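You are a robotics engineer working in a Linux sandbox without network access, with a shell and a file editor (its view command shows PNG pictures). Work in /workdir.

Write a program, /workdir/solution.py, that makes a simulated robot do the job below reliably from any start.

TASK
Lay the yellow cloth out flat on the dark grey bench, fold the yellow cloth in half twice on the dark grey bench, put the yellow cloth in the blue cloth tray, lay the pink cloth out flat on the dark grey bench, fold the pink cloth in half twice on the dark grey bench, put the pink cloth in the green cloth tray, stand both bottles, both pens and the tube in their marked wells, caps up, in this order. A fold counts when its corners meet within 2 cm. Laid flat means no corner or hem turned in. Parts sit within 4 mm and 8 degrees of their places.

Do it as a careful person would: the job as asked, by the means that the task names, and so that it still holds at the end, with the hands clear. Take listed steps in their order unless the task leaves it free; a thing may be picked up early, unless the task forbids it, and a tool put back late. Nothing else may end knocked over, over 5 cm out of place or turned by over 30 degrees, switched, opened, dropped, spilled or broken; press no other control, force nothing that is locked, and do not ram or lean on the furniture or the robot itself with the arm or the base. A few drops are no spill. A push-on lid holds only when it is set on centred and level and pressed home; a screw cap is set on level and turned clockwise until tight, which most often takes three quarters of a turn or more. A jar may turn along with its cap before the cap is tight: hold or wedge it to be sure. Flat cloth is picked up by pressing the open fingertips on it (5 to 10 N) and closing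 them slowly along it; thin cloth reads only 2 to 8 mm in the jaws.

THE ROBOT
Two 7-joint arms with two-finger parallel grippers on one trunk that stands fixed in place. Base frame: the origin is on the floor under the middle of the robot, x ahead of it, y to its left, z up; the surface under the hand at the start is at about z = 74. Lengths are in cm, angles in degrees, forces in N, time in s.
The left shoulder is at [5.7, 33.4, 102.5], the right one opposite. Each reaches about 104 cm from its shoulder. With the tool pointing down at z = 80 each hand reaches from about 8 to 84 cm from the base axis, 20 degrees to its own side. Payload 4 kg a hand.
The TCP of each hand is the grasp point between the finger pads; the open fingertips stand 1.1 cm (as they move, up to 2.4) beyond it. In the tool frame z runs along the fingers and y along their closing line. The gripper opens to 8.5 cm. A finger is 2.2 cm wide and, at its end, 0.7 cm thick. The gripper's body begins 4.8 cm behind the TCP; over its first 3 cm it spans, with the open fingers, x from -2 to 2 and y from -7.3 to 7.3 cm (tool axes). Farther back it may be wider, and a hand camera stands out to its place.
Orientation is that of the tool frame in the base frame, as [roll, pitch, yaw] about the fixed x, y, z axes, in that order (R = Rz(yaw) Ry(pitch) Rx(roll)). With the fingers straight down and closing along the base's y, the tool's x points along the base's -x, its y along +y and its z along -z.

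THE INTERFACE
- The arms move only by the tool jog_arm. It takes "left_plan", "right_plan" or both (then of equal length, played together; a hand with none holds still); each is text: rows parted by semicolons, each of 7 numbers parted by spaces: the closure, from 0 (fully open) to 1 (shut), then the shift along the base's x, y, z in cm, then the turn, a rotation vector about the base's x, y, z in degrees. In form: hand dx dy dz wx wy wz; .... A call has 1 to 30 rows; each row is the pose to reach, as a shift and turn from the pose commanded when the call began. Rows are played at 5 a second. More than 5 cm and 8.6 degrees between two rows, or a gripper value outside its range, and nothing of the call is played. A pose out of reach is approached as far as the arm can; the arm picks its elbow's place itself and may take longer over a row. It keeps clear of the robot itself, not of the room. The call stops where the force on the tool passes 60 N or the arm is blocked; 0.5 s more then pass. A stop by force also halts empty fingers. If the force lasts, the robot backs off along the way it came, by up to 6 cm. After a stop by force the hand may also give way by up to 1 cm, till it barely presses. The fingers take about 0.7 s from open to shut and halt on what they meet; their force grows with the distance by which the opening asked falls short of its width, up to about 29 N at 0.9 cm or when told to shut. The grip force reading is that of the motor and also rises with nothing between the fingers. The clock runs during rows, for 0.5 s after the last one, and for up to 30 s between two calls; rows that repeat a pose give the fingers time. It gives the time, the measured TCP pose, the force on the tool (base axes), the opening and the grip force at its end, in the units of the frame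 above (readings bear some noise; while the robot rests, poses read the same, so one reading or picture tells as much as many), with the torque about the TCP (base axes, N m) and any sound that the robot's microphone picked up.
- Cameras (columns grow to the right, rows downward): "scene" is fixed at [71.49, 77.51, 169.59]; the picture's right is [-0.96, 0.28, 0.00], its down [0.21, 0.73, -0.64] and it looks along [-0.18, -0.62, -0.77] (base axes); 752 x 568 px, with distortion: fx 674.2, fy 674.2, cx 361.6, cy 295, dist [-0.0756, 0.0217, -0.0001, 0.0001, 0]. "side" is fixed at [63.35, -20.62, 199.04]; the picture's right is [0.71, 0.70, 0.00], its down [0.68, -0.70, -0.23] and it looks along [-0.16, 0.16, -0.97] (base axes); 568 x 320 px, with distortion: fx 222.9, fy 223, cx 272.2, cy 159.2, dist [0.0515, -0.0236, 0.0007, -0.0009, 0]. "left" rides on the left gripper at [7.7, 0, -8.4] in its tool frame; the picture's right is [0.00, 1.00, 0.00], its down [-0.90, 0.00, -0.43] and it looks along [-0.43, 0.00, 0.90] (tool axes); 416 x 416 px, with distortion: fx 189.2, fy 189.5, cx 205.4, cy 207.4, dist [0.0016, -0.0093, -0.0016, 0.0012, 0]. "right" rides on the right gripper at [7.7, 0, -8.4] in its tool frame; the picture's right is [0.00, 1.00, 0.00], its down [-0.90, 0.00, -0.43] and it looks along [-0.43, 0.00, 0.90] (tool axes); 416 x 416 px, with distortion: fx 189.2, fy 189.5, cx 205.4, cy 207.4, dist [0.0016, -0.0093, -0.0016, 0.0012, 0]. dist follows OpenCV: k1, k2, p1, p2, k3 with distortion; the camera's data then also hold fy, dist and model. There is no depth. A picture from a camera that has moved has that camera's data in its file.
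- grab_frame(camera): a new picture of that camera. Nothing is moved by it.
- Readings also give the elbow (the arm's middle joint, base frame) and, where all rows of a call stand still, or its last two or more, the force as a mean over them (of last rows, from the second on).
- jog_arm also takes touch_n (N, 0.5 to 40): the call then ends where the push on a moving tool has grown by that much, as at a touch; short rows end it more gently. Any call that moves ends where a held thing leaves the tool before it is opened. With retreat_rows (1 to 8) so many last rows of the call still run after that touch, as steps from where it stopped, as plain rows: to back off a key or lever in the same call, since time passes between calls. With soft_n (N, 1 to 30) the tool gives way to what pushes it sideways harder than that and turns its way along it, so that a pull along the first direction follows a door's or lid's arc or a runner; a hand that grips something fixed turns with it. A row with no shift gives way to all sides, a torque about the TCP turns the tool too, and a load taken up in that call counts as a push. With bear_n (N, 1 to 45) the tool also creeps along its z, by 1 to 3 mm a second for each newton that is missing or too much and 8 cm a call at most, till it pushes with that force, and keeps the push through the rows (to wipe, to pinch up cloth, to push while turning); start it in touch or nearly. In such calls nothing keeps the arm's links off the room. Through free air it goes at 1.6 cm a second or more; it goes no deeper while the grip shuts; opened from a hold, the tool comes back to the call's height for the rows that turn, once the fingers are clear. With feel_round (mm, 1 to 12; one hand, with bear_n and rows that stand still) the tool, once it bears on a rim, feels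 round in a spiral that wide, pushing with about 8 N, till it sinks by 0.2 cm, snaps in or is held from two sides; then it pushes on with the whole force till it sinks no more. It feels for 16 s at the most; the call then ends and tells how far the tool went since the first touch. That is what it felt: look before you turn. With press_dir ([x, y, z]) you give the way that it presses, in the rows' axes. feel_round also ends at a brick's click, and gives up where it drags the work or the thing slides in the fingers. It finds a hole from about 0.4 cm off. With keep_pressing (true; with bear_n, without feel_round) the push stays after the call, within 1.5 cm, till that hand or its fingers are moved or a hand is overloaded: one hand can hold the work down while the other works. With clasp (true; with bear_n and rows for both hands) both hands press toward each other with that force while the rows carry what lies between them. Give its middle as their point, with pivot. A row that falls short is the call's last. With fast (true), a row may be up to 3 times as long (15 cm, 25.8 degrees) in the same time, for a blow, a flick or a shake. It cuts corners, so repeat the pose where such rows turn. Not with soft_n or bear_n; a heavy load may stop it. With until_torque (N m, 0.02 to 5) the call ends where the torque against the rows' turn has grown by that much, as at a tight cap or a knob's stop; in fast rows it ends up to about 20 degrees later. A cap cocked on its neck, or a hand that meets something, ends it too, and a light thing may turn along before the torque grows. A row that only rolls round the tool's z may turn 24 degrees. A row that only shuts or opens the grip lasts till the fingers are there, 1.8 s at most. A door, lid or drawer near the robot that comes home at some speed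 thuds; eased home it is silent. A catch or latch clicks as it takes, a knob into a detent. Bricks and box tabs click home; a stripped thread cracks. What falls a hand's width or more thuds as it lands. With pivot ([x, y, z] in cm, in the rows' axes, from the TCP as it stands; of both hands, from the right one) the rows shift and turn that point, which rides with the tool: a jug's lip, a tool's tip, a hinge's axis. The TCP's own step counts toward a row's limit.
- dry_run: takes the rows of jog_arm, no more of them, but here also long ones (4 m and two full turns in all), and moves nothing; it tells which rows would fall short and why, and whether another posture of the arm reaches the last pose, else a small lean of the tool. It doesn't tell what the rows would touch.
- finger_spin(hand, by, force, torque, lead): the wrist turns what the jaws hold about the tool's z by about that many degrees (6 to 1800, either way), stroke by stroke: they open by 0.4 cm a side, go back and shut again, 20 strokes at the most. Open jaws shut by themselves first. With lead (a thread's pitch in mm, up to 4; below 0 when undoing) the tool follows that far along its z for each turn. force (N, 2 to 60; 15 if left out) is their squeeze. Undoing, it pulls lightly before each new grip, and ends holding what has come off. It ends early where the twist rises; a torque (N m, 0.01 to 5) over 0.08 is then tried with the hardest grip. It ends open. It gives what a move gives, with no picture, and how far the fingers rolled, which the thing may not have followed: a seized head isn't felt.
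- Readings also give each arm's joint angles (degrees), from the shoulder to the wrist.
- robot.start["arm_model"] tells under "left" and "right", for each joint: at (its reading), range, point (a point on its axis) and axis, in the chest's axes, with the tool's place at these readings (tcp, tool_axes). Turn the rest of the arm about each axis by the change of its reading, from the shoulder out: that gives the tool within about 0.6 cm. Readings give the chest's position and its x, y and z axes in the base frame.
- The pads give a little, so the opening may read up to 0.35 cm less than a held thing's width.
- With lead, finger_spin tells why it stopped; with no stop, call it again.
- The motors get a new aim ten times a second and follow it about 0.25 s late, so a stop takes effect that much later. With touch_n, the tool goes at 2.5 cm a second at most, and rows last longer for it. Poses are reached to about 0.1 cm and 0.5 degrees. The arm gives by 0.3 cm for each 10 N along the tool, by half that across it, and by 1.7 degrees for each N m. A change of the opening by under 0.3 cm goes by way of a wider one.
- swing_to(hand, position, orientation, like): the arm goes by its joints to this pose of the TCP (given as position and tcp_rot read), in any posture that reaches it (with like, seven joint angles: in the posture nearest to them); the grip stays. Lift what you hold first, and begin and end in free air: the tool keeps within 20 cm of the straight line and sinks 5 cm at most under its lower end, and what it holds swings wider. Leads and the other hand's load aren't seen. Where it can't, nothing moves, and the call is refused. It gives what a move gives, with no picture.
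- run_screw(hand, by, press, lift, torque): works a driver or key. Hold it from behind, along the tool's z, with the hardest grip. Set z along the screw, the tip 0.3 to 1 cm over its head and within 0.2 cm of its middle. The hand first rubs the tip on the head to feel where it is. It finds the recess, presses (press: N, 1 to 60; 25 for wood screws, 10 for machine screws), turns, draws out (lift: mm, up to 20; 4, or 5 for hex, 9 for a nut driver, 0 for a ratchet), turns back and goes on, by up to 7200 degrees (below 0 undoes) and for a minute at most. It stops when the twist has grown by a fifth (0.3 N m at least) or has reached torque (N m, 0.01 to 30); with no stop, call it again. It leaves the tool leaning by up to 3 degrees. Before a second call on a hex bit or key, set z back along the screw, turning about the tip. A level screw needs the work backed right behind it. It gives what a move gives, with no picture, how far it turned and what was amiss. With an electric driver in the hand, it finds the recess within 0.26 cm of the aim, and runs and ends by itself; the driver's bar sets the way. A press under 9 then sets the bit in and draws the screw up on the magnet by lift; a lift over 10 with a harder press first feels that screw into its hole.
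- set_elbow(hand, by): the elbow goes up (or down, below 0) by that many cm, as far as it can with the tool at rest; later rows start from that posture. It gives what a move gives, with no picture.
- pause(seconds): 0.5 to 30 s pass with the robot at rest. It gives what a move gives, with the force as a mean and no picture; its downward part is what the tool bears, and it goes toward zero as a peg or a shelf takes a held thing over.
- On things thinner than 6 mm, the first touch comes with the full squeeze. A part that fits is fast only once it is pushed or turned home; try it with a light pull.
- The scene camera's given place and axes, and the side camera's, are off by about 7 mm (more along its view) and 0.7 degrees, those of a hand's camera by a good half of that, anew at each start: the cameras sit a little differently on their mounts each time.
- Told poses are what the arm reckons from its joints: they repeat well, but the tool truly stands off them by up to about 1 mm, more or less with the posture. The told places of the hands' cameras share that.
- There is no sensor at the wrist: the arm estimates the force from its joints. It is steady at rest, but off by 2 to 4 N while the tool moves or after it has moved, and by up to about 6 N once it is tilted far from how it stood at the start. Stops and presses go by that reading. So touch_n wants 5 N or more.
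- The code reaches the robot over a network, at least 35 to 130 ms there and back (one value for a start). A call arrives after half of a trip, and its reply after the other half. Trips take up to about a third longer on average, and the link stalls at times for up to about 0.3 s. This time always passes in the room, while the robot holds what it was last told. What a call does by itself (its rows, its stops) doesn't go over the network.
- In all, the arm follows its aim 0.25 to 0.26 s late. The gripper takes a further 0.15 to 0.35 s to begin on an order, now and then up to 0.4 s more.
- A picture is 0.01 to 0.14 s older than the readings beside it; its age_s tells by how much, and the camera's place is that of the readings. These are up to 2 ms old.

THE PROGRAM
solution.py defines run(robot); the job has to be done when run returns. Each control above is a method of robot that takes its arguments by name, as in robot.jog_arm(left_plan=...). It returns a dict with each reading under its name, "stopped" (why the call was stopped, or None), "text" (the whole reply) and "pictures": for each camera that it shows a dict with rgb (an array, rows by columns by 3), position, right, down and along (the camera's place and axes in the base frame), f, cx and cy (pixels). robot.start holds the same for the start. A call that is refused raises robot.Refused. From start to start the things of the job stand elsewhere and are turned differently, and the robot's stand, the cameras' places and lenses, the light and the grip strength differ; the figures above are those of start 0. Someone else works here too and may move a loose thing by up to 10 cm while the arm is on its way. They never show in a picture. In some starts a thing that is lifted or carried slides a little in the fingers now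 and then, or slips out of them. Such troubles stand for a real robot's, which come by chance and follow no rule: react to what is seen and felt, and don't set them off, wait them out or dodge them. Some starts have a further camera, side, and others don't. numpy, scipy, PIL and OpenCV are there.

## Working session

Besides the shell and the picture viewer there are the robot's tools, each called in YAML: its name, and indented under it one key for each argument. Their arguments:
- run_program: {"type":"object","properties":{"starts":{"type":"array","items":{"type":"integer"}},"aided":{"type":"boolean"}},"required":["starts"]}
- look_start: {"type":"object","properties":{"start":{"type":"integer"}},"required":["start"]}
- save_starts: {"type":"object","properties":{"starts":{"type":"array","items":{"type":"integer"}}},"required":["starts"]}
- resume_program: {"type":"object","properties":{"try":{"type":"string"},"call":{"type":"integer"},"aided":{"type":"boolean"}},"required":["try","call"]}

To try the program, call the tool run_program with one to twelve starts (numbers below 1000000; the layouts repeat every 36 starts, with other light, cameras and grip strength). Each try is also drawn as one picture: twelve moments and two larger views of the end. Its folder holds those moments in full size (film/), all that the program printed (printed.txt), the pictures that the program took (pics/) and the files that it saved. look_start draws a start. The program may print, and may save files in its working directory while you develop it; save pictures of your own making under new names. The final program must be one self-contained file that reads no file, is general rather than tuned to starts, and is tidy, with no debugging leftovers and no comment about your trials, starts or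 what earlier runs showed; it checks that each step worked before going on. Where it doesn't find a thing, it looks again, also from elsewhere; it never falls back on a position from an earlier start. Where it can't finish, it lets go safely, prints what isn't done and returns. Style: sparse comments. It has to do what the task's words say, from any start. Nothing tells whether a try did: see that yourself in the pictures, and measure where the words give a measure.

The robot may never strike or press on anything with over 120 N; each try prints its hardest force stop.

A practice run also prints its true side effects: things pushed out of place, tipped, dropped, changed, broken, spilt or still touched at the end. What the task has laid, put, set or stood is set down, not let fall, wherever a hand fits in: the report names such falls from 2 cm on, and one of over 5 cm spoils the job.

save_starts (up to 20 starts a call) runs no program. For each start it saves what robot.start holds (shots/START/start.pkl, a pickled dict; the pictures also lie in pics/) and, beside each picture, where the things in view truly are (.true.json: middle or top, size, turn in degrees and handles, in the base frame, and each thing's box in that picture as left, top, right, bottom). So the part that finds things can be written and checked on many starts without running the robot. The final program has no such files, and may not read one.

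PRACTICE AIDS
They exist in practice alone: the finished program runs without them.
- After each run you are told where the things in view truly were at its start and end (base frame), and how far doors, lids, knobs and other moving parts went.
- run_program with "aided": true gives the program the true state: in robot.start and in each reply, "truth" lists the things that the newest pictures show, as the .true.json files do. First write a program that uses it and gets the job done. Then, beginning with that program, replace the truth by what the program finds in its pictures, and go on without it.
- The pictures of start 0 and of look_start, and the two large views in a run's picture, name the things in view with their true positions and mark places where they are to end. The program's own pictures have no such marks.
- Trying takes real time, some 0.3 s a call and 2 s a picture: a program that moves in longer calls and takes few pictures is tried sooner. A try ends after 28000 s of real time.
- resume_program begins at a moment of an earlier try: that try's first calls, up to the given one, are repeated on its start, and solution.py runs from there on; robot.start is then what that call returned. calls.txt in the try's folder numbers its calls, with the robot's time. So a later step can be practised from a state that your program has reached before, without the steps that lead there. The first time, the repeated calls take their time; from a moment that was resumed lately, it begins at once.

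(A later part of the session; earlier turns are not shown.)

```bash
cd /workdir && cat src/40_cloth.py
```

```text
# ---------------------------------------------------------------- cloth handling

# Openings of the jaws: for an exact ridge in flat cloth, and for any grip.
NARROW, PINCH = 4.5, 6.0
YAWS = (-12, 258)
HIGH = BENCH + 13
SMOOTH = 0.13
FROM_HEM, FROM_SIDE = 3.9, 1.8
EAR, LEAST_EAR = 1.39, 0.85
BOTH_LAYERS = 0.28
PRESS = {"bear_n": 8, "press_dir": [0, 0, -1]}
# The fingertips' way (along, above the bench) as they lay down two hanging halves, whose hems must brush the bench first.
LANDING = [(-25, 15), (-25, 13.1), (-13.5, 10.6), (-8.5, 6), (-4.5, 1.4), (-3, 0.8), (0, 0.8)]
Spot = namedtuple("Spot", "xy closings flat span", defaults=[PINCH])
Ear = namedtuple("Ear", "corner out size")


def tip_length(width):
    return float(np.interp(width, [0, 3.2, 5, 6, JAW], [2.57, 2.5, 2.25, 2.05, 1.2]))


def touching(xy, yaw, lean, width, level=BENCH):
    """The pose whose fingertips just touch the level at xy."""
    angle = math.radians(norm(lean))
    tip = tip_length(width)
    z = level + tip * math.cos(angle) + 1.1 * math.sin(angle)
    return pose(at(xy - tip * math.sin(angle) * unit(lean), z), yaw, lean, closure(width))


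def by_tip(q, xy, height):
    """The pose, shifted so that the middle between its fingertips is at this height over xy."""
    return q.but(p=at(xy, BENCH + height) - tip_length(JAW * (1 - q.grip)) * q.axes[:, 2])


def slanted(xy, height, way, lean, width):
    """The right hand pointing against the way, with the edge of its lower fingertip at this height over xy."""
    q = pose(np.zeros(3), wrap(bearing(way) - 90, -180, 180), -lean * way, closure(width))
    side, angle = width / 2 + 0.7, math.radians(lean)
    return by_tip(q, xy - side * math.cos(angle) * way, height + side * math.sin(angle))


def yaw_range(hand):
    return sorted(SIDE[hand] * y for y in YAWS)


def yaws_for(hand, closing):
    low, high = yaw_range(hand)
    return np.arange(low + (bearing(closing) - 90 - low) % 180, high, 180)


def turned(poses, angle, middle=None):
    """The hands turned as one about their middle, and moved to another."""
    own = np.mean([q.p for q in poses.values()], axis=0)
    spin = Rotation.from_euler("z", angle, degrees=True).as_matrix()
    return {h: q.but(p=(own if middle is None else middle) + spin @ ((q.p - own) * [1, 1, 0]), lean=spin[:2, :2] @ q.lean,
                     yaw=float(np.clip(q.yaw + angle, *yaw_range(h)))) for h, q in poses.items()}


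def line_of(poses):
    return (poses["left"].p - poses["right"].p)[:2]


class Cloths:
    """Flattening and folding in the free part of the bench beside the trays."""

    def __init__(self, rig):
        self.rig = rig
        self.centre, self.near_edge, self.rims = None, None, None
        self.obstacles = np.zeros((0, 4))
        self.random = np.random.default_rng(0)
        self.led, self.best, self.stale = np.zeros(2), 0, 0
        self.doubted, self.folds, self.misses = np.zeros(2), 0, 0

    def observe(self, colour, around=None, level=BENCH + 0.2):
        around = self.centre if around is None else around
        self.colour = colour  #D
        patch = None
        for attempt, shift in enumerate([(0, 0), (0, 0), (20, 0), (0, 20), (0, -24), (22, -24)]):
            middle = patch.middle if patch else around + shift
            yaws = {h: 180 * SIDE[h] if attempt else self.rig.pose(h).yaw for h in HANDS}
            self.rig.travel({h: overlooking(h, middle + [0, 12.5 * SIDE[h]], 33, yaws[h]) for h in HANDS})
            views = [self.rig.look(h) for h in HANDS]
            snagged = [view.hand for view in views if self.hangs_on(view, colour)]
            if snagged:
                self.unsnag(snagged[0])
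            patch = None if snagged else find_patch(views, colour, level)
            if patch: self.report(patch, colour)  #D
            if patch and (patch.whole or attempt >= 2):
                self.rig.part_elbows()
                return patch
        raise Trouble(f"the {colour} cloth was not found")

    def hangs_on(self, view, colour):
        """Whether the cloth shows at an open fingertip, and still does when the hand has turned away."""
        fingers = view.at_fingertips(colour)
        if not fingers.any():
            return False
        q = self.rig.pose(view.hand)
        self.rig.travel({view.hand: q.but(yaw=q.yaw + math.copysign(90, 146 * SIDE[view.hand] - q.yaw))})
        log("HANGS?", view.hand)  #D
        return (fingers & self.rig.look(view.hand).at_fingertips(colour)).any()

    def report(self, patch, colour):  #D
        t = self.rig.thing(colour + " cloth")  #D
        c = np.array(t["own_corners"]) if t else np.zeros((4, 3))  #D
        log("SEEN", colour, "area %.0f" % patch.area, "notch", patch.partings[1], np.round(patch.sides, 1), "dent", patch.dent, "une", patch.unevenness, "whole" if patch.whole else "CUT", "FLAT" if patch.spans(CLOTH, CLOTH, 1.0, 0.7, 3.3) else "", "TRUE", t and t["lies_open"], t and t["top_z"], np.round(np.linalg.norm(c - np.roll(c, -1, 0), axis=1), 1), "at", c.tolist())  #D
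        pickle.dump((self.rig.calls, colour, patch.rim, c), open("seen.pkl", "ab"))  #D

    def crowded(self, patch):
        """Whether something other than this cloth shows in the free space."""
        places = MAP_CORNER + CELL * np.moveaxis(np.indices(MAP_SHAPE), 0, -1)
        free = (np.abs(places - self.centre - [0, 1.5]) < [18, 17]).all(-1) & (cv2.dilate(patch.mask, np.ones((21, 21))) == 0)
        for colour in COLOURS.keys() - {patch.colour}:
            shade = blend(patch.views, [v.shade(colour) for v in patch.views], BENCH + 1)[0]
            if (free & (shade > 0.3)).sum() * CELL ** 2 > 4:
                log("CROWDED", colour, places[free & (shade > 0.3)].mean(0), (free & (shade > 0.3)).sum() * CELL ** 2)  #D
                return True
        return False

    def find_ear(self, patch):
        """Looks at each corner from outside, where a tip that stands up shows too; gives the one that lacks most."""
        ears = []
        sides = np.argsort(patch.quad[:, 1]).reshape(2, 2)
        for pair in zip(*(sorted(side, key=lambda k: patch.quad[k, 0]) for side in sides[::-1])):
            goals = {}
            for h, k in zip(HANDS, pair):
                q = pose(np.zeros(3), 90 * SIDE[h], (0, -25 * SIDE[h]))
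                eye = at(patch.quad[k] + 10 * unit(patch.quad[k] - patch.middle), BENCH + 23)
                goals[h] = reaching(h, q.but(p=eye - q.axes @ CAMERA))
            self.rig.travel(goals)
            for h, k in zip(HANDS, pair):
                hems = [unit(patch.quad[j % 4] - patch.quad[k]) for j in (k - 1, k + 1)]
                seen = find_patch([self.rig.look(h)], patch.colour, BENCH + 0.1)
                notches = [*filter(None, (p.notch(patch.quad[k], hems) for p in (seen, patch) if p)), (patch.quad[k], 0)]
                corner, size = notches[0][0], max(size for _, size in notches)
                ears.append(Ear(corner, -unit(hems[0] + hems[1]), size))
                t = self.rig.thing(patch.colour + " cloth"); c = np.array(t["own_corners"]) if t else np.zeros((4, 3)); j = np.linalg.norm(c[:, :2] - corner, axis=1).argmin()  #D
                log("CORNER", j, corner, "size", size, "true in", float((corner - c[j, :2]) @ ears[-1].out), "side", float((corner - c[j, :2]) @ across(ears[-1].out)), "z", c[j, 2] - 74.1)  #D
        worst = max(ears, key=lambda ear: ear.size)
        return worst if worst.size > LEAST_EAR else None

    # ---- choosing grips

    def grip_options(self, hand, spot):
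        """Ways to put the open fingertips on a spot, with what each costs."""
        options = []
        leans = range(-32, 33, 8) if spot.flat else range(-48, 49, 8)
        for rank, closing in enumerate(spot.closings):
            for yaw, lean in itertools.product(yaws_for(hand, closing), leans):
                q = touching(spot.xy, yaw, lean * across(closing), spot.span)
                if in_reach(hand, q) and in_reach(hand, q.shifted([0, 0, 5])) and gap(q.spheres(), self.obstacles) > 0.7:
                    off = abs(yaw - 146 * SIDE[hand])
                    options.append((0.4 * rank + abs(lean) / 14 + (lean / 30) ** 2 + off / 110 + max(0, off - 100) / 20, q))
        return sorted(options, key=lambda option: option[0])[:24]

    def pair_plan(self, spots, goal):
        """The cheapest poses for both hands that stay clear of each other, also while their line turns to the goal."""
        turn = wrap(goal - bearing(spots["left"].xy - spots["right"].xy))
        if abs(turn) > 95:
            return math.inf, None

        def moments(plan):
            yield from (turned(plan, part * turn) for part in (0, 0.5, 1))
            yield from ({**plan, h: plan[h].shifted([0, 0, up])} for h in HANDS if not spots[h].flat for up in (5, 11))

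        options = [[(cost + abs(q.yaw + turn - np.clip(q.yaw + turn, *yaw_range(h))) / 20, q)
                    for cost, q in self.grip_options(h, spots[h])] for h in HANDS]
        pairs = [(a + b, {"left": p, "right": q}) for (a, p), (b, q) in itertools.product(*options)]
        least, best = math.inf, None
        for cost, plan in sorted(pairs, key=lambda pair: pair[0]):
            if cost < least and min(clearances(plan)) > 0.7:
                hands, arms = np.min([clearances(moment) for moment in moments(plan)], axis=0)
                cost += max(0, 2 - hands) + 0.5 * max(0, 6 - arms)
                if min(hands, arms) > 0.7 and cost < least:
                    least, best = cost, plan
        return least + abs(turn) / 90, best

    def best_pair(self, candidates):
        """Poses and spots for the cheapest of (cost, spot, spot) that the hands can do."""
        least, best = math.inf, (None, None)
        for cost, a, b in sorted(candidates, key=lambda c: c[0])[:16]:
            for spots in ({"left": a, "right": b}, {"left": b, "right": a}):
                if cost + 0.5 < least:
                    effort, plan = self.pair_plan(spots, 90)
                    if cost + effort / 2 < least:
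                        least, best = cost + effort / 2, (plan, spots)
        return best

    @staticmethod
    def fold_spot(patch, xy):
        over = bearing(patch.over_creases(xy))
        return Spot(xy, [heading(over + a) for a in (0, 30, -30, 60, -60, 90)], False)

    @staticmethod
    def hem_spot(patch, xy, inward):
        """A spot for a flat pinch across a hem, if the cloth is smooth there and both fingers are on it."""
        xy = xy + FROM_HEM * inward
        if patch.roughness(xy) < SMOOTH and patch.sample(patch.depth, [xy + 3.3 * inward, xy - 2.8 * inward]).min() > 0.3:
            return Spot(xy, [inward], True, NARROW)
        return None

    def corner_spot(self, patch, corner, side):
        along = corner.edges[side]
        inward = across(along) * np.sign(across(along) @ corner.edges[1 - side])
        return self.hem_spot(patch, corner.xy + FROM_SIDE * along, inward)

    def hem_grips(self, patch):
        """Pairs of spots at both ends of a whole hem."""
        for a, b in itertools.permutations(patch.corners, 2):
            along = unit(b.xy - a.xy)
            length = norm(b.xy - a.xy)
            if CLOTH - 2.3 < length < CLOTH + 1.5 and a.edges[0] @ along > 0.88 and b.edges[1] @ along < -0.88:
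                spots = self.corner_spot(patch, a, 0), self.corner_spot(patch, b, 1)
                if all(spots):
                    yield abs(length - CLOTH) - 3 + 15 * sum(patch.roughness(s.xy) for s in spots), *spots

    def corner_grips(self, patch):
        """Pairs of a spot at a free corner and one far along its hem."""
        for corner, side in itertools.product(patch.corners, (0, 1)):
            turn = np.sign(across(corner.edges[side]) @ corner.edges[1 - side])
            first = self.corner_spot(patch, corner, side)
            points = patch.walk(corner.index, 1 - 2 * side)
            apart = np.linalg.norm(points - corner.xy, axis=1)
            for distance in np.arange(min(25.5, apart.max() - 0.5), 13, -1.5) if first else ():
                xy = points[np.argmax(apart > distance)]
                inward = turn * across(unit(xy - corner.xy))
                cost = 0.25 * (26 - distance) + 15 * patch.roughness(first.xy) + self.random.uniform(0, 0.5)
                second = distance < corner.runs[side] - 1 and self.hem_spot(patch, xy, inward)
                if second:
                    yield cost + 15 * patch.roughness(second.xy), first, second
                elif patch.sample(patch.depth, xy + 3 * inward) > 1.2:
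                    yield cost + 1.9 + 0.4 * max(0, distance - corner.runs[side]), first, self.fold_spot(patch, xy + 3 * inward)

    def heap_grips(self, patch):
        """Pairs of spots on the folds, far apart and to one side of the cloth."""
        ring = MAP_CORNER + CELL * outline(patch.depth > min(2.8, 0.7 * patch.depth.max()))
        spots = [self.fold_spot(patch, xy) for xy in ring[::10]]
        for a, b in itertools.combinations(spots, 2):
            apart = norm(a.xy - b.xy)
            aside = abs((patch.middle - a.xy) @ across(unit(b.xy - a.xy)))
            if apart > 11.5:
                yield 0.25 * max(0, 20 - apart) - 0.25 * aside + self.random.uniform(0, 1), a, b

    def choose(self, patch):
        """Hems come first; the edge that was held last may be turned under; another line and chance help out of a rut."""
        def weighed(candidates):
            for cost, a, b in candidates:
                ahead = unit((a.xy + b.xy) / 2 - patch.middle) @ self.led
                again = abs(unit(a.xy - b.xy)[1]) * min(self.stale, 2)
                yield cost + max(ahead, 0) + again + self.random.uniform(0, 0.8 * self.stale), a, b

        plan, spots = self.best_pair(weighed([*self.hem_grips(patch), *self.corner_grips(patch)]))
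        return (plan, spots) if plan else self.best_pair(weighed(self.heap_grips(patch)))

    def rim_beside(self, x):
        """How far the trays come toward the free space near x."""
        distance = np.abs(self.rims[:, 0] - x)
        return self.rims[distance < distance.min() + 9, 1].max()

    def runway(self, poses, first, goal_x):
        """The clear stretch on which the hands can lean most as they lay a fold down: their ways, its direction, the lean."""
        tips = {h: (q.p + tip_length(0) * q.axes[:, 2])[:2] for h, q in poses.items()}
        offsets = {h: (tips[h] - tips[OTHER[h]]) / 2 for h in HANDS}
        if first:
            choices = [(np.array([x + 8 * sign, self.centre[1] + 1]), np.array([sign, 0.0])) for x in range(36, 60, 2) for sign in (1, -1)]
        else:
            choices = [(np.array([x, self.rim_beside(x) + 13.3]), np.array([0.0, -1.0])) for x in range(34, 64, 2)]
        best = math.inf, None
        for (end, way), lean in itertools.product(choices, (28, 21, 14, 7, 0)):
            cost = (28 - lean) / 7 + abs(end[0] - 7 * way[0] - goal_x) / 12
            swept = np.array([(*(end + d * way + part * offsets["left"]), BENCH + 1, 0.5) for d in range(-26, 3, 2)
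< truncated lines 275-412 >
...inspace(0, span, 9)[1:], span, span]
        self.rig.play({h: [opened(self.rig.pose(h), width) for width in widths] for h in HANDS})

    def draw(self, way):
        """Takes the open hands on to the hem and draws the cloth along by it, which pulls out the last pleat."""
        rig = self.rig
        steps = [(0, 2.5, closure(PINCH)), (1.2, 3.5, closure(1.5)), (2.4, 3.5, 1.0), (2.4, 1.3, 1.0)]
        rig.withdraw({h: [rig.pose(h).shifted(at(d * way, z)).but(grip=grip) for d, z, grip in steps] for h in HANDS}, step=1)
        self.slide(HANDS, 7 * way)

    def slide(self, hands, shift):
        """Presses the shut fingertips on the cloth, moves it along the bench and leaves it."""
        rig = self.rig
        self.press(hands)
        rig.move({h: rig.pose(h).shifted(at(shift, 0)) for h in hands}, step=1, **PRESS)
        rig.withdraw({h: reaching(h, rig.pose(h).but(p=at(rig.pose(h).p, BENCH + 9), grip=0.85)) for h in hands}, step=4)

    def release(self, hands, way, lean):
        """Opens the upper fingers off a fold that has been laid down, and draws the lower ones out from under it."""
        rig = self.rig
        angle = math.radians(max(lean, 28))
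        off, back = at(-way * math.cos(angle), math.sin(angle)), at(way * math.sin(angle), math.cos(angle))
        rig.withdraw({h: [rig.pose(h).shifted(w * (0.35 * off + 0.1 * UP)).but(grip=closure(w)) for w in (1, 2, 3, 3)] for h in hands})
        clear = {h: rig.pose(h).shifted(4 * back) for h in hands}
        rig.withdraw({h: [reaching(h, q), reaching(h, q.but(p=q.p + 5 * UP, lean=q.lean + lean * way))] for h, q in clear.items()}, step=2)

    def trail(self, hand, patch, places, start, end):
        """Lifts the cloth by one hand, at the first of the places that suits, and lays it down from start to end."""
        spots = [self.fold_spot(patch, xy) for xy in places]
        choices = [(cost + 0.4 * rank, q, spot) for rank, spot in enumerate(spots) for cost, q in self.grip_options(hand, spot)[:1]]
        if not choices:
            raise Trouble(f"the {patch.colour} cloth is out of reach")
        _, q, spot = min(choices, key=lambda choice: choice[0])
        self.rig.travel({OTHER[hand]: resting(OTHER[hand])})
        self.hover({hand: q})
        self.led, self.best, self.folds = np.zeros(2), 0, 0
        if self.take(patch, {hand: q}, {hand: spot}):
            q = self.rig.pose(hand)
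            way = [q.but(p=at(q.p, BENCH + 14))]
            way += [q.but(p=at(xy, BENCH + z), lean=(0, 0)) for xy, z in ((q.p, 34), (start, 34), (end, 6.5))]
            self.carry({hand: way}, step=3.5)
        self.let_go([hand])

    def inner_places(self, patch):
        inner = MAP_CORNER + CELL * np.argwhere(patch.depth > 0.75 * patch.depth.max())
        return [inner.mean(0), *self.random.choice(inner, 5)]

    def hang(self, bulk, start, goal):
        """Peels the cloth off the bench and takes both hands to start, their line turned to the goal."""
        poses = {h: self.rig.pose(h) for h in HANDS}
        turn = wrap(goal - bearing(line_of(poses)))
        middle = (poses["left"].p + poses["right"].p)[:2] / 2
        peeled = at(middle + 0.8 * bulk, BENCH + 14)
        stages = [turned(poses, 0, peeled)]
        for part in np.linspace(0, 1, 2 + int(abs(turn) / 25))[1:]:
            stages.append(turned(poses, part * turn, at(peeled + part * (start - peeled), peeled[2] + part ** 0.5 * (start[2] - peeled[2]))))
        return stages[-1] if self.carry({h: [stage[h] for stage in stages] for h in HANDS}, step=3.5) else None

    def lay(self, patch, spots, flip):
        """Hangs the cloth between both hands, draws it taut and lays it down along x; flipped, its other face comes up."""
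        rig = self.rig
        line = line_of({h: rig.pose(h) for h in HANDS})
        bulk = float((patch.middle - rig.pose("left").p[:2]) @ across(unit(line)))
        way = np.array([1.0 if (bulk > 0) != flip else -1.0, 0.0])
        by_hem = all(spot.flat for spot in spots.values())
        whole_hem = by_hem and norm(line) > CLOTH - 6
        centre = self.centre - [4 * (by_hem and way[0] < 0), 0]
        # The lower edge meets the bench at a low angle, so that it trails and is not turned under.
        path = [(-25, 29.5), (-25, 26), (-25, 26), (-17, 23.3), (-1, 6), (2, 6)] if by_hem else [(-21, 32), (5, 6.5), (11, 6.5)]
        path += [(7, 5)] * (flip and by_hem)
        poses = self.hang(bulk * across(unit(line)), at(centre + path[0][0] * way, BENCH + path[0][1]), 90)
        self.led = way * (6 if flip or not by_hem else 1 if whole_hem else 3)
        if not poses:
            return
        room = max((CLOTH - 2 if whole_hem else 34) - norm(line), 1)
        rig.move({h: rig.pose(h).shifted([0, SIDE[h] * room / 2, 0]) for h in HANDS}, step=0.5, touch_n=5)
        half = min(norm(line_of({h: rig.pose(h) for h in HANDS})) / 2 - 0.25, 15.5)
        log("LAY whole", whole_hem, "way", way[0], "span", norm(line), "taut", 2 * half + 0.5, "flip", flip)  #D
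        ways = {h: [poses[h].but(p=at(centre + d * way + [0, SIDE[h] * half], BENCH + z)) for d, z in path] for h in HANDS}
        with_care = by_hem and not flip and all(abs(heading(poses[h].yaw)[1]) > 0.9 for h in HANDS)
        for h in HANDS if with_care else ():
            ways[h][-1] = ways[h][-1].but(lean=(0, 0 if half > 10.5 else poses[h].lean[1]))
            ways[h].append(ways[h][-1].shifted(at(-2.5 * way, -3.0)))
        if self.carry(ways, step=4.3 if by_hem else 3.5) and with_care:
            self.spread(way, PINCH)
            self.draw(way)

    def spy(self, what):  #D
        self.rig.call("grab_frame", camera="scene")  #D
        t = self.rig.thing(self.colour + " cloth")  #D
        log("SPY", what, t and t["top_z"], t and t["own_corners"])  #D

    def unmoved(self, patch, views):
        """Whether the views show the cloth where it was; a doubt that a second overview has cleared is not raised again."""
        shade, seen = blend(views, [v.shade(patch.colour) for v in views], patch.level)
        near = seen & (cv2.dilate(patch.mask, np.ones((41, 41))) > 0)
        wrong = cv2.erode((near & ((shade > 0) != (patch.mask > 0))).astype(np.uint8), np.ones((7, 7)))
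        log("UNMOVED", wrong.sum() * CELL ** 2)  #D
        if wrong.sum() * CELL ** 2 < 6 or norm(patch.middle - self.doubted) < 0.4:
            return True
        self.doubted = patch.middle
        return False

    def to_middle(self, patch, view, spot):
        """The shift along its closing line that takes the spot halfway between the hems; a pleat is at the end that led."""
        closing, steps = spot.closings[0], np.arange(-15.5, 15.5, 0.05)
        strip = [[at(spot.xy + d * closing + aside * across(closing), patch.level - 0.1) for aside in (-0.4, 0, 0.4)] for d in steps]
        shade, seen = view.read(view.shade(patch.colour), np.array(strip))
        inside = steps[shade.mean(1) > 0]
        if not seen.all() or len(inside) < 2 or abs(np.ptp(inside) - CLOTH) > 1.5:
            return np.zeros(2)
        pleat = max(0, CLOTH - np.ptp(inside)) * unit(self.led) @ closing
        log("MIDDLE", view.hand, inside[0], inside[-1], "pleat", float(pleat))  #D
        return (inside[0] + inside[-1] + pleat) / 2 * closing

    # ---- steps

    def smooth(self, patch, flip=False):
        """Lays the cloth down anew by the best two spots; when that has long brought no gain, it is shaken up."""
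        self.best, self.stale = max(self.best, patch.area), 0 if patch.area > self.best + 25 else self.stale + 1
        self.folds, stuck = 0, self.stale > 4
        if patch.area < 560:
            self.led = 6 * unit(self.led)
        plan, spots = self.choose(patch) if patch.area > 600 or not stuck else (None, None)
        log("ROUND", "stale", self.stale, plan and [(np.round(spots[h].xy, 1).tolist(), spots[h].flat) for h in HANDS])  #D
        if not plan:
            return self.fetch(patch)
        self.hover(plan)
        if self.take(patch, plan, spots):
            self.lay(patch, spots, flip or stuck)
        if flip or stuck:
            self.best = 0
        if any(self.rig.grip[h] > 0.9 for h in HANDS):
            self.let_go(HANDS)

    def fetch(self, patch):
        """Draws the cloth through the middle of the free space by one end, which also undoes its folds."""
        hand = "left" if patch.middle[1] > max(0, self.centre[1] - 8) else "right"
        ring = MAP_CORNER + CELL * outline(patch.depth > min(2.5, 0.7 * patch.depth.max()))
        ends = [ring[np.argmax(ring @ heading(angle))] for angle in self.random.permutation([45, 135, 225, 315])]
        self.trail(hand, patch, ends + self.inner_places(patch), self.centre + [16, -6 * SIDE[hand]], self.centre + [-8, 6 * SIDE[hand]])

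    def turn_out(self, ear):
        """Clamps a tip that curls up, bends it the other way and lays it down; False if no tip stood up to be clamped."""
        rig, out = self.rig, ear.out
        hinge = ear.corner - max(EAR, ear.size - 0.3) * out
        first = "left" if ear.corner[1] > self.centre[1] else "right"

        def tip(yaw, s, height, lean=0, width=0.0):
            return by_tip(pose(np.zeros(3), yaw, -lean * out, closure(width)), hinge + (s + width / 2) * out, height)

        choices = [(hand, yaw, bent, back) for back in (50, 35, 20) for bent in ((-11, 8, 55), (-13, 6.5, 35))
                   for hand in (first, OTHER[first]) for yaw in sorted(yaws_for(hand, out), key=lambda yaw: abs(abs(yaw) - 146))]
        for hand, yaw, bent, back in choices:
            way = [tip(yaw, *step) for step in [(-1.5, 3.5), (-8, 8, 25), bent, bent, (-6, 7, 0.8 * back), (-1, 3.5, 0.9 * back), (0.6, 1.2, back)]]
            if all(in_reach(hand, q) and gap(q.spheres(), self.obstacles) > 0.3 for q in way) and rig.can_follow(hand, way):
                break
        else:
            return False
        log("EAR", ear.corner, ear.size, hand, yaw, bent, back)  #D
        rig.travel({OTHER[hand]: resting(OTHER[hand]).shifted([0, 8 * SIDE[OTHER[hand]], 0])})
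        self.hover({hand: tip(yaw, -3, 6, width=3.5)})
        rig.move({hand: [tip(yaw, -3, height, width=3.5) for height in (3, 0.35, 0.35)]}, step=3)
        rig.move({hand: tip(yaw, 0.1, 0.35, width=3.5)}, step=0.7, hold=1)
        rig.play({hand: [tip(yaw, 0.1, 0.35, width=width) for width in (2.8, 2.1, 1.4, 0.8, 0.4)]})
        self.shut([hand], 1)
        caught = self.holds(hand)
        log("CAUGHT", caught, rig.width(hand))  #D
        if caught:
            rig.move({hand: way}, step=2)
        here = rig.pose(hand).but(grip=closure(1.5))
        rig.play({hand: [here.shifted([0, 0, 0.6])] * 3})
        rig.withdraw({hand: [here.shifted(at(1.5 * out, 2.1)), here.shifted(at(1.5 * out, 8))]}, step=2)
        return caught

    def fold(self, patch, first, goal_x):
        """Lifts the cloth along a middle line and lays the two hanging halves down together."""
        rig = self.rig
        lines = [(patch.middles[k], patch.middles[k + 2]) for k in (0, 1)]
        a, b = min(lines, key=lambda line: abs(unit(line[1] - line[0])[0]) if first else norm(line[1] - line[0]))
        along = unit(b - a)
        inset, goal = (FROM_SIDE, 90) if first else (norm(b - a) / 2 - 5.2, 180)
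        ends = [Spot(xy, [across(along)], True, NARROW) for xy in (a + inset * along, b - inset * along)]
        choices = [(*self.pair_plan(spots, goal), spots) for spots in (dict(zip(HANDS, ends)), dict(zip(HANDS, ends[::-1])))]
        _, plan, spots = min(choices, key=lambda choice: choice[0])
        log("FOLD", first, "variant", 1, plan and [(np.round(q.p, 1).tolist(), round(q.yaw), np.round(q.lean).tolist()) for q in plan.values()])  #D
        if not plan:
            return self.fetch(patch)
        self.hover(plan)
        views = {h: rig.look(h) for h in HANDS}
        if not self.unmoved(patch, list(views.values())):
            return
        shifts = {h: self.to_middle(patch, views[h], spots[h]) for h in HANDS}
        shifts = shifts if first else dict.fromkeys(HANDS, sum(shifts.values()) / 2)
        plan = {h: q.shifted(at(shifts[h], 0)) for h, q in plan.items()}
        self.led = np.zeros(2)
        if not (self.take(patch, plan, spots) if first else self.gather(plan)):
            log("UNDO", rig.width("left"), rig.width("right"))  #D
            self.spread(np.zeros(2), NARROW)
            self.rise(HANDS)
            return None if first else self.fetch(patch)
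        self.folds, self.misses = 1 if first else 2, 0
        poses = self.hang(np.zeros(2), at((a + b) / 2, BENCH + 17), goal)
        if poses:
            ways, way, lean = self.runway(poses, first, goal_x)
            steady = self.carry({h: ways[h][:1] for h in HANDS}, step=2.5, hold=3)
            self.spy("hanging")  #D
            if steady and self.carry(ways, step=2.5):
                return self.release(HANDS, way, lean)
        self.let_go(HANDS)

    def put_in(self, patch, tray):
        """Clamps the last fold with one finger under it and draws the cloth over the rim; False if it must be laid out anew."""
        rig, hand = self.rig, "right"
        k = int(np.argmin(patch.middles[:, 1]))
        nose, out = patch.middles[k], unit(patch.middles[k] - patch.middles[k - 2])
        way = min((unit(edge) for edge in tray - np.roll(tray, 1, 0)), key=lambda edge: edge[1])
        lacking = max(self.rim_beside(nose[0]) + 11.3, tray[:, 1].max() + 3) - nose[1]
        log("NOSE", nose, out, "lacking", float(lacking))  #D
        if lacking > 11 or self.misses > 1:
            return False
        rig.travel({"left": resting("left")})
        if lacking > 0:
            q = reaching(hand, by_tip(pose(np.zeros(3), -180, grip=1.0), patch.middles[k - 2] + 3 * out, 1.6))
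            self.hover({hand: q})
            rig.move({hand: q})
            self.slide([hand], np.array([0, lacking + 1.5]))
            return True

        def at_nose(s, height, width):
            return reaching(hand, slanted(nose + s * out, height, out, 54, width))

        self.hover({hand: at_nose(1.2, 0.15, 3.2)})
        if not self.unmoved(patch, [rig.look(hand)]):
            return True
        rig.move({hand: at_nose(1.2, 0.15, 3.2)}, step=2.5, hold=1)
        rig.move({hand: at_nose(-0.7, 0.13, 3.2)}, step=0.5, hold=1)
        rig.play({hand: [at_nose(*step) for step in ((-0.7, 0.2, 2.4), (-0.8, 0.3, 1.7), (-1.0, 0.3, 1.2), (-1.2, 0.3, 0.8), (-1.3, 0.3, 0.6))]})
        if rig.width(hand) > 0.95:
            self.release([hand], out, 54)
            return False
        self.shut([hand], 1)
        path = [(-13, 4.2, 54), (-7, 4.2, 54), (0, 3.0, 45), (4.5, 1.3, 40), (6.2, 1.3, 40)]
        ways = [at_nose(1, 3.0, 0.6)] + [slanted(tray.mean(0) + d * way, height, way, lean, 0.6) for d, height, lean in path]
        if self.holds(hand) and self.carry({hand: [q.but(grip=1.0) for q in ways]}, step=1.5):
            self.release([hand], way, 40)
        else:
            self.misses += 1
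            self.let_go([hand])
        return True
```

```bash
cd /workdir && cat src/80_job.py dev/build.py dev/ed.py && diff dev/src_054/40_cloth.py src/40_cloth.py
```

```text
# ---------------------------------------------------------------- the job

TRAYS = {"yellow": "blue", "pink": "green"}
# Seconds on the robot's clock after which a cloth is given up.
PATIENCE = 2500


def survey(rig):
    """Pictures of the whole bench from both hands."""
    views = []
    for x, y, yaw, lean in ((42, 14, 60, 0), (57, 22, 160, 20), (44, 36, 235, 0)):
        rig.travel({h: reaching(h, pose([x, y * SIDE[h], BENCH + 32], yaw * SIDE[h], (lean, 0))) for h in HANDS})
        views += [rig.look(h) for h in HANDS]
    return views


def free_place(item, others, edge, box):
    """The nearest place for the thing's foot beyond the edge and clear of the others, within a box known to be bench."""
    best = math.inf, None
    for xy in itertools.product(*(np.arange(low + 2, high - 2, 1.5) for low, high in zip(*box))):
        moved = item._replace(foot=item.foot + at(xy - item.middle[:2], 0))
        spheres = moved.spheres()
        if spheres[:, 1].min() > edge + 1 and spheres[:, 1].max() < box[1][1]:
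            cost = 0.1 * norm(moved.foot - item.foot) + max(0, 5 - gap(spheres, others)) ** 2 + 0.2 * max(0, 34 - xy[0], xy[0] - 66)
            best = min(best, (cost, moved.foot), key=lambda place: place[0])
    return best[1]


class Job:
    def __init__(self, rig):
        self.rig = rig
        self.kit, self.cloths = Kit(rig), Cloths(rig)
        self.trays, self.heaps = {}, {}
        self.to_fold, self.surveys = list(TRAYS), 0

    def prepare(self):
        rig = self.rig
        views = [View(rig.robot.start["pictures"][h], h, rig.mount[h]) for h in HANDS if h in rig.robot.start["pictures"]]
        views += survey(rig)
        for h in HANDS:
            own = [v for v in views if v.hand == h]
            rig.mount[h], rig.grey[h] = calibrate(own), np.median([v.grey for v in own], axis=0)
        pickle.dump([(v.hand, v.picture) for v in views], open("views.pkl", "wb"))  #D
        self.arrange(views)

    def arrange(self, views):
        """Finds everything and frees a part of the bench beside the trays."""
        cloths = self.cloths
        self.surveys += 1
        for colour in TRAYS.values():
            tray = find_tray(views, colour)
            self.trays[colour] = self.look_at_tray(colour, np.array([52.0, -34.0]))[0] if tray is None else tray
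        rims = np.concatenate(list(self.trays.values()))
        cloths.near_edge = cloths.near_edge or rims[:, 0].min() - 3.5
        cloths.centre = np.array([max(46, cloths.near_edge + 21), rims[:, 1].max() + 17.5])
        log("zone", cloths.centre, cloths.near_edge)  #D
        self.heaps = {colour: find_patch(views, colour, BENCH + 1) or cloths.observe(colour, level=BENCH + 1) for colour in self.to_fold}
        self.kit.locate_all(views)
        self.clear_kit()
        self.note_obstacles()
        for colour in self.to_fold[1:]:
            self.park(colour)
            self.note_obstacles(self.heaps[colour])

    def look_at_tray(self, colour, around):
        for shift in [(0, 0), (10, 0), (-10, 0), (0, -12), (20, -8), (-18, 8)]:
            self.rig.travel({"right": overlooking("right", around + shift - [4, 0], 27, -180)})
            view = self.rig.look("right")
            tray = find_tray([view], colour)
            if tray is not None:
                return tray, view
        raise Trouble(f"the {colour} tray was not found")

    def note_obstacles(self, parked=None):
        """The kit, the trays' rims, the row of boxes beyond the trays and a cloth that waits its turn."""
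        rims = np.concatenate([np.linspace(tray, np.roll(tray, 1, 0), 14).reshape(-1, 2) for tray in self.trays.values()])
        boxes = [(x, self.trays["green"][:, 1].max() - 1, BENCH + 3, 3) for x in self.cloths.near_edge + np.arange(59, 75, 3)]
        cloth = [(*xy, BENCH + 1.5, 1) for xy in parked.rim[::8]] if parked else []
        self.cloths.rims = rims
        self.cloths.obstacles = np.concatenate([self.kit.obstacles(), [(*xy, BENCH + 1.7, 0.8) for xy in rims], boxes + cloth])

    def clear_kit(self):
        """Moves the bottles and pens that are in the cloths' way farther left."""
        kit = self.kit
        cloth = np.array([(*xy, BENCH + 2, 0.5) for heap in self.heaps.values() for xy in heap.rim[::6]])
        known = np.concatenate([kit.obstacles()[:, :2], cloth[:, :2], *self.trays.values()])
        for kind in sorted(KIT, key=lambda kind: not kit.items[kind].standing):
            item = kit.items[kind]
            edge = self.cloths.centre[1] + 21.5
            if item.spheres()[:, 1].min() < edge:
                foot = free_place(item, np.concatenate([kit.obstacles(but=kind), cloth]), edge, (known.min(0), known.max(0)))
                log("ASIDE", kind.name, item.foot, foot)  #D
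                if foot is not None:
                    kit.move_aside(kind, foot)

    def park(self, colour):
        """Takes a cloth to the far side of the bench, out of the other's way."""
        cloths, centre = self.cloths, self.cloths.centre
        room = min([8, *(y - centre[1] - 9 for x, y in self.heaps[self.to_fold[0]].rim if x > centre[0] + 22)])
        around = self.heaps[colour].middle
        for attempt in range(6):
            self.heaps[colour] = patch = cloths.observe(colour, around, BENCH + 1)
            log("PARK", patch.rim[:, 0].min() - centre[0])  #D
            if patch.rim[:, 0].min() > centre[0] + 23.5 - max(0, attempt - 1):
                return
            around = centre + [33, -4]
            places = cloths.inner_places(patch)
            cloths.trail("left" if centre[1] > -4 else "right", patch, places, centre + [33, max(room, -4)], centre + [33, -8])
        raise Trouble(f"the {colour} cloth could not be moved aside")

    def see(self, colour, around, level):
        """The cloth's outline; if something has been moved into the free space, that is cleared first."""
        patch = self.cloths.observe(colour, around, level)
        if self.surveys < 4 and self.cloths.crowded(patch):
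            self.arrange(survey(self.rig))
            patch = self.cloths.observe(colour, patch.middle, level)
        return patch

    def stow(self, patch):
        """Puts the folded cloth in its tray; tells whether it lies there, still folded."""
        colour = TRAYS[patch.colour]
        self.trays[colour] = self.look_at_tray(colour, self.trays[colour].mean(0))[0]
        self.note_obstacles()
        if not self.cloths.put_in(patch, self.trays[colour]):
            self.cloths.fetch(patch)
            return False
        self.trays[colour], view = self.look_at_tray(colour, self.trays[colour].mean(0))
        seen = find_patch([view], patch.colour, BENCH + 1.2)
        if seen: self.cloths.report(seen, patch.colour)  #D
        if not seen:
            return False
        margin = min(cv2.pointPolygonTest(self.trays[colour].astype(np.float32), tuple(xy), True) for xy in seen.rim)
        log("STOWED", self.trays[colour].mean(0), seen.middle, "margin", margin)  #D
        return margin > 0.2 and seen.spans(HALF, HALF, 1.6, 1.2, 2.0)

    def flatten_or_fold(self, patch, tries):
        """The next move for a cloth that is not folded: a corner is turned out, it is laid anew or, if flat, folded."""
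        cloths = self.cloths
        ease = 0.05 * np.clip(tries["nearly flat"] - 2, 0, 6)
        flat = patch.spans(CLOTH, CLOTH, 1.0 + ease, 0.7 + ease, 3.3)
        nearly = patch.spans(CLOTH, CLOTH, 1.5, 1.2, 3.3) or patch.spans(CLOTH, CLOTH, 1.0, 2.7, 4.2)
        tries["nearly flat"] += nearly
        ear = (flat or nearly and patch.partings[1] > 0.95) and cloths.find_ear(patch)
        if ear:
            tries["corners"] += 1
            if tries["corners"] % 3 == 0:
                cloths.smooth(patch, flip=ear.size > 1.1)
            elif not cloths.turn_out(ear):
                cloths.smooth(patch, flip=True)
        elif flat:
            tries["corners"] = 0
            cloths.fold(patch, True, 46)
        else:
            cloths.smooth(patch)

    def put_away(self, colour):
        """Flat, folded twice and in its tray; begins anew where a step leaves the cloth untidy."""
        cloths, around, tries = self.cloths, self.heaps[colour].middle, Counter()
        cloths.led, cloths.best, cloths.folds = np.zeros(2), 0, 0
        while self.rig.now["clock"] < PATIENCE:
            patch, around = self.see(colour, around, BENCH + (0.2, 0.4, 0.8)[cloths.folds]), None
            try:
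                if not cloths.folds:
                    self.flatten_or_fold(patch, tries)
                elif cloths.folds == 2 and patch.spans(HALF, HALF, 1.0, 0.6, 1.1) and patch.unevenness < 0.11:
                    if self.stow(patch):
                        return self.to_fold.remove(colour)
                    around = patch.middle
                elif cloths.folds == 1 and patch.spans(CLOTH, HALF, 1.2, 0.9, 2.0) and patch.unevenness < 0.13:
                    cloths.fold(patch, False, self.trays[TRAYS[colour]][:, 0].mean())
                else:
                    tries["nearly flat"] = 0
                    cloths.fetch(patch)
            except (Trouble, self.rig.robot.Refused) as trouble:
                print(f"Trying again: {trouble}.")
                cloths.free_hands()
        raise Trouble(f"the {colour} cloth would not lie flat and fold neatly into its tray")

    def stand(self, kind):
        self.rig.travel({"right": resting("right")})
        self.kit.stand(kind)

    def clear_hands(self):
        if self.kit.taken:
            self.kit.set_down(*self.kit.taken)
        self.cloths.free_hands()
        self.rig.travel({h: resting(h) for h in HANDS})


def run(robot):
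    job = Job(Rig(robot))
    steps = [("freeing the bench", job.prepare)]
    steps += [(f"the {colour} cloth", partial(job.put_away, colour)) for colour in TRAYS]
    steps += [(f"the {kind.name}", partial(job.stand, kind)) for kind in KIT]
    try:
        while steps:
            steps[0][1]()
            log("DONE", steps[0][0])  #D
            steps.pop(0)
    except TimeUp: return print("TIME UP", [name for name, _ in steps][:1])  #D
    except (Trouble, robot.Refused) as trouble:
        print(f"Stopped: {trouble}. Not done: {', '.join(name for name, _ in steps)}.")
    try:
        job.clear_hands()
    except (Trouble, robot.Refused) as trouble:
        print(f"The hands could not be cleared: {trouble}.")
import sys,glob,re
# build.py [final] [extra files...] -> solution.py
args=sys.argv[1:]
final='final' in args
extra=[a for a in args if a!='final']
txt=''.join(open(f).read() for f in sorted(glob.glob('/workdir/src/*.py')))
for f in extra: txt+='\n'+open(f).read()
if final:
    txt=''.join(l for l in txt.splitlines(True) if not l.rstrip().endswith('#D'))
    txt=re.sub(r'\n{4,}','\n\n\n',txt).rstrip()+'\n'
compile(txt,'solution.py','exec')
open('/workdir/solution.py','w').write(txt)
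def sub(p,a,b):
    p='/workdir/src/'+p if '/' not in p else p
    s=open(p).read(); assert s.count(a)==1,(p,s.count(a),a); open(p,'w').write(s.replace(a,b))
def between(p,a,b,new):
    p='/workdir/src/'+p if '/' not in p else p
    s=open(p).read(); i=s.index(a); j=s.index(b,i) if b else len(s); open(p,'w').write(s[:i]+new+s[j:])
74c74
<         self.doubted, self.folds = np.zeros(2), 0
---
>         self.doubted, self.folds, self.misses = np.zeros(2), 0, 0
84c84,88
<             patch = find_patch([self.rig.look(h) for h in HANDS], colour, level)
---
>             views = [self.rig.look(h) for h in HANDS]
>             snagged = [view.hand for view in views if self.hangs_on(view, colour)]
>             if snagged:
>                 self.unsnag(snagged[0])
>             patch = None if snagged else find_patch(views, colour, level)
86a91
>                 self.rig.part_elbows()
89a95,104
>     def hangs_on(self, view, colour):
>         """Whether the cloth shows at an open fingertip, and still does when the hand has turned away."""
>         fingers = view.at_fingertips(colour)
>         if not fingers.any():
>             return False
>         q = self.rig.pose(view.hand)
>         self.rig.travel({view.hand: q.but(yaw=q.yaw + math.copysign(90, 146 * SIDE[view.hand] - q.yaw))})
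>         log("HANGS?", view.hand)  #D
>         return (fingers & self.rig.look(view.hand).at_fingertips(colour)).any()
> 
93c108
<         log("SEEN", colour, "area %.0f" % patch.area, "notch", patch.partings[1], np.round(patch.sides, 1), "dent", patch.dent, "whole" if patch.whole else "CUT", "FLAT" if patch.spans(CLOTH, CLOTH, 1.0, 0.7, 3.3) else "", "TRUE", t and t["lies_open"], t and t["top_z"], np.round(np.linalg.norm(c - np.roll(c, -1, 0), axis=1), 1), "at", c.tolist())  #D
---
>         log("SEEN", colour, "area %.0f" % patch.area, "notch", patch.partings[1], np.round(patch.sides, 1), "dent", patch.dent, "une", patch.unevenness, "whole" if patch.whole else "CUT", "FLAT" if patch.spans(CLOTH, CLOTH, 1.0, 0.7, 3.3) else "", "TRUE", t and t["lies_open"], t and t["top_z"], np.round(np.linalg.norm(c - np.roll(c, -1, 0), axis=1), 1), "at", c.tolist())  #D
254c269
<             choices = [(np.array([x, self.rim_beside(x) + 13]), np.array([0.0, -1.0])) for x in range(34, 64, 2)]
---
>             choices = [(np.array([x, self.rim_beside(x) + 13.3]), np.array([0.0, -1.0])) for x in range(34, 64, 2)]
260a276
>             cost += 0.5 * max(0, 7 - gap(swept[:13] + [0, 0, 5, 0], self.obstacles))
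291,292c307,308
<     def press(self, hands):
<         self.rig.play({h: [self.rig.pose(h)] * 6 for h in hands}, **PRESS)
---
>     def press(self, hands, **options):
>         self.rig.play({h: [self.rig.pose(h)] * 6 for h in hands}, **PRESS, **options)
294,297c310,311
<     def pinch(self, plan, doubled=False):
<         """Presses the open fingertips on flat cloth and draws them shut; two layers are let free before the last of it."""
<         rig = self.rig
<         rig.move({h: [q.shifted([0, 0, 4]), q.shifted([0, 0, 0.8])] for h, q in plan.items()})
---
>     def touch_down(self, plan):
>         self.rig.move({h: [q.shifted([0, 0, 4]), q.shifted([0, 0, 0.8])] for h, q in plan.items()})
299,304c313,335
<         if doubled:
<             rig.play({h: [rig.pose(h).but(grip=closure(w)) for w in (*np.linspace(NARROW, 1.3, 9)[1:], 1.3)] for h in plan}, **PRESS)
<             rig.play({h: [rig.pose(h).shifted([0, 0, 0.4])] * 2 for h in plan})
<             self.shut(plan, 3)
<         else:
<             self.shut(plan, 8, **PRESS)
---
> 
>     def pinch(self, plan):
>         """Presses the open fingertips on flat cloth and draws them shut."""
>         self.touch_down(plan)
>         self.shut(plan, 8, **PRESS)
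> 
>     def gather(self, plan):
>         """Pushes two layers up to a ridge and clamps it clear of the bench; tells whether both hands have both layers."""
>         rig = self.rig
>         self.touch_down(plan)
>         rig.play({h: [rig.pose(h).but(grip=closure(w)) for w in (*np.linspace(NARROW, 2.5, 7)[1:], 2.5)] for h in HANDS}, **PRESS)
>         rig.play({h: [rig.pose(h).shifted(0.9 * UP)] * 2 for h in HANDS})
>         self.shut(HANDS, 6)
>         thin = [h for h in HANDS if rig.width(h) < BOTH_LAYERS]
>         log("GATHER", rig.width("left"), rig.width("right"), thin)  #D
>         if len(thin) == 1:
>             # The other hand lifts the inner layer into these jaws.
>             hand, other = thin[0], OTHER[thin[0]]
>             rig.withdraw({hand: [rig.pose(hand).but(grip=closure(NARROW))] * 4})
>             rig.move({other: rig.pose(other).shifted(2.5 * UP)}, step=1)
>             self.shut([hand], 8)
>             log("TENT", rig.width("left"), rig.width("right"))  #D
>         return all(self.holds(h) and rig.width(h) >= BOTH_LAYERS for h in HANDS)
319c350
<     def take(self, patch, plan, spots, doubled=False):
---
>     def take(self, patch, plan, spots):
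324c355
<             self.pinch(flat, doubled)
---
>             self.pinch(flat)
326c357
<             if missed and not doubled:
---
>             if missed:
358a390,404
>     def unsnag(self, hand):
>         """Lays down a cloth that hangs on a finger, and holds it there with the other hand while this one is drawn off."""
>         rig, other, side = self.rig, OTHER[hand], np.array([0, SIDE[hand]])
>         log("UNSNAG", hand)  #D
>         down = {h: reaching(h, by_tip(pose(np.zeros(3), 180 * SIDE[h], (0, -16 * SIDE[h]), float(h == other)), self.centre + d * side, 1.5))
>                 for h, d in ((hand, 12), (other, -3))}
>         rig.travel({other: resting(other), hand: reaching(hand, down[hand].shifted(at(-20 * side, 27)))})
>         rig.move({hand: down[hand]}, step=3)
>         self.hover({other: down[other]})
>         rig.move({other: down[other]}, step=3)
>         self.press([other], keep_pressing=True)
>         rig.withdraw({hand: reaching(hand, down[hand].shifted(at(4 * side, 28)))})
>         self.rise([other])
>         self.folds = 0
> 
387c433
<         rig.play({h: [rig.pose(h).shifted(w * (0.35 * off + 0.1 * UP)).but(grip=closure(w)) for w in (1, 2, 3, 3)] for h in hands})
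---
>         rig.withdraw({h: [rig.pose(h).shifted(w * (0.35 * off + 0.1 * UP)).but(grip=closure(w)) for w in (1, 2, 3, 3)] for h in hands})
546c592
<         inset, goal = (FROM_SIDE, 90) if first else ((norm(b - a) - 10.4) / 2, 180)
---
>         inset, goal = (FROM_SIDE, 90) if first else (norm(b - a) / 2 - 5.2, 180)
559c605
<         gripped = self.take(patch, {h: q.shifted(at(shifts[h], 0)) for h, q in plan.items()}, spots, doubled=not first)
---
>         plan = {h: q.shifted(at(shifts[h], 0)) for h, q in plan.items()}
561c607
<         if not gripped or not (first or min(map(rig.width, HANDS)) > BOTH_LAYERS):
---
>         if not (self.take(patch, plan, spots) if first else self.gather(plan)):
564,565c610,612
<             return self.rise(HANDS)
<         self.folds = 1 if first else 2
---
>             self.rise(HANDS)
>             return None if first else self.fetch(patch)
>         self.folds, self.misses = 1 if first else 2, 0
583c630
<         if lacking > 11:
---
>         if lacking > 11 or self.misses > 1:
600c647
<         rig.move({hand: at_nose(-0.7, 0.15, 3.2)}, step=0.5, hold=1)
---
>         rig.move({hand: at_nose(-0.7, 0.13, 3.2)}, step=0.5, hold=1)
610a658
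>             self.misses += 1
```

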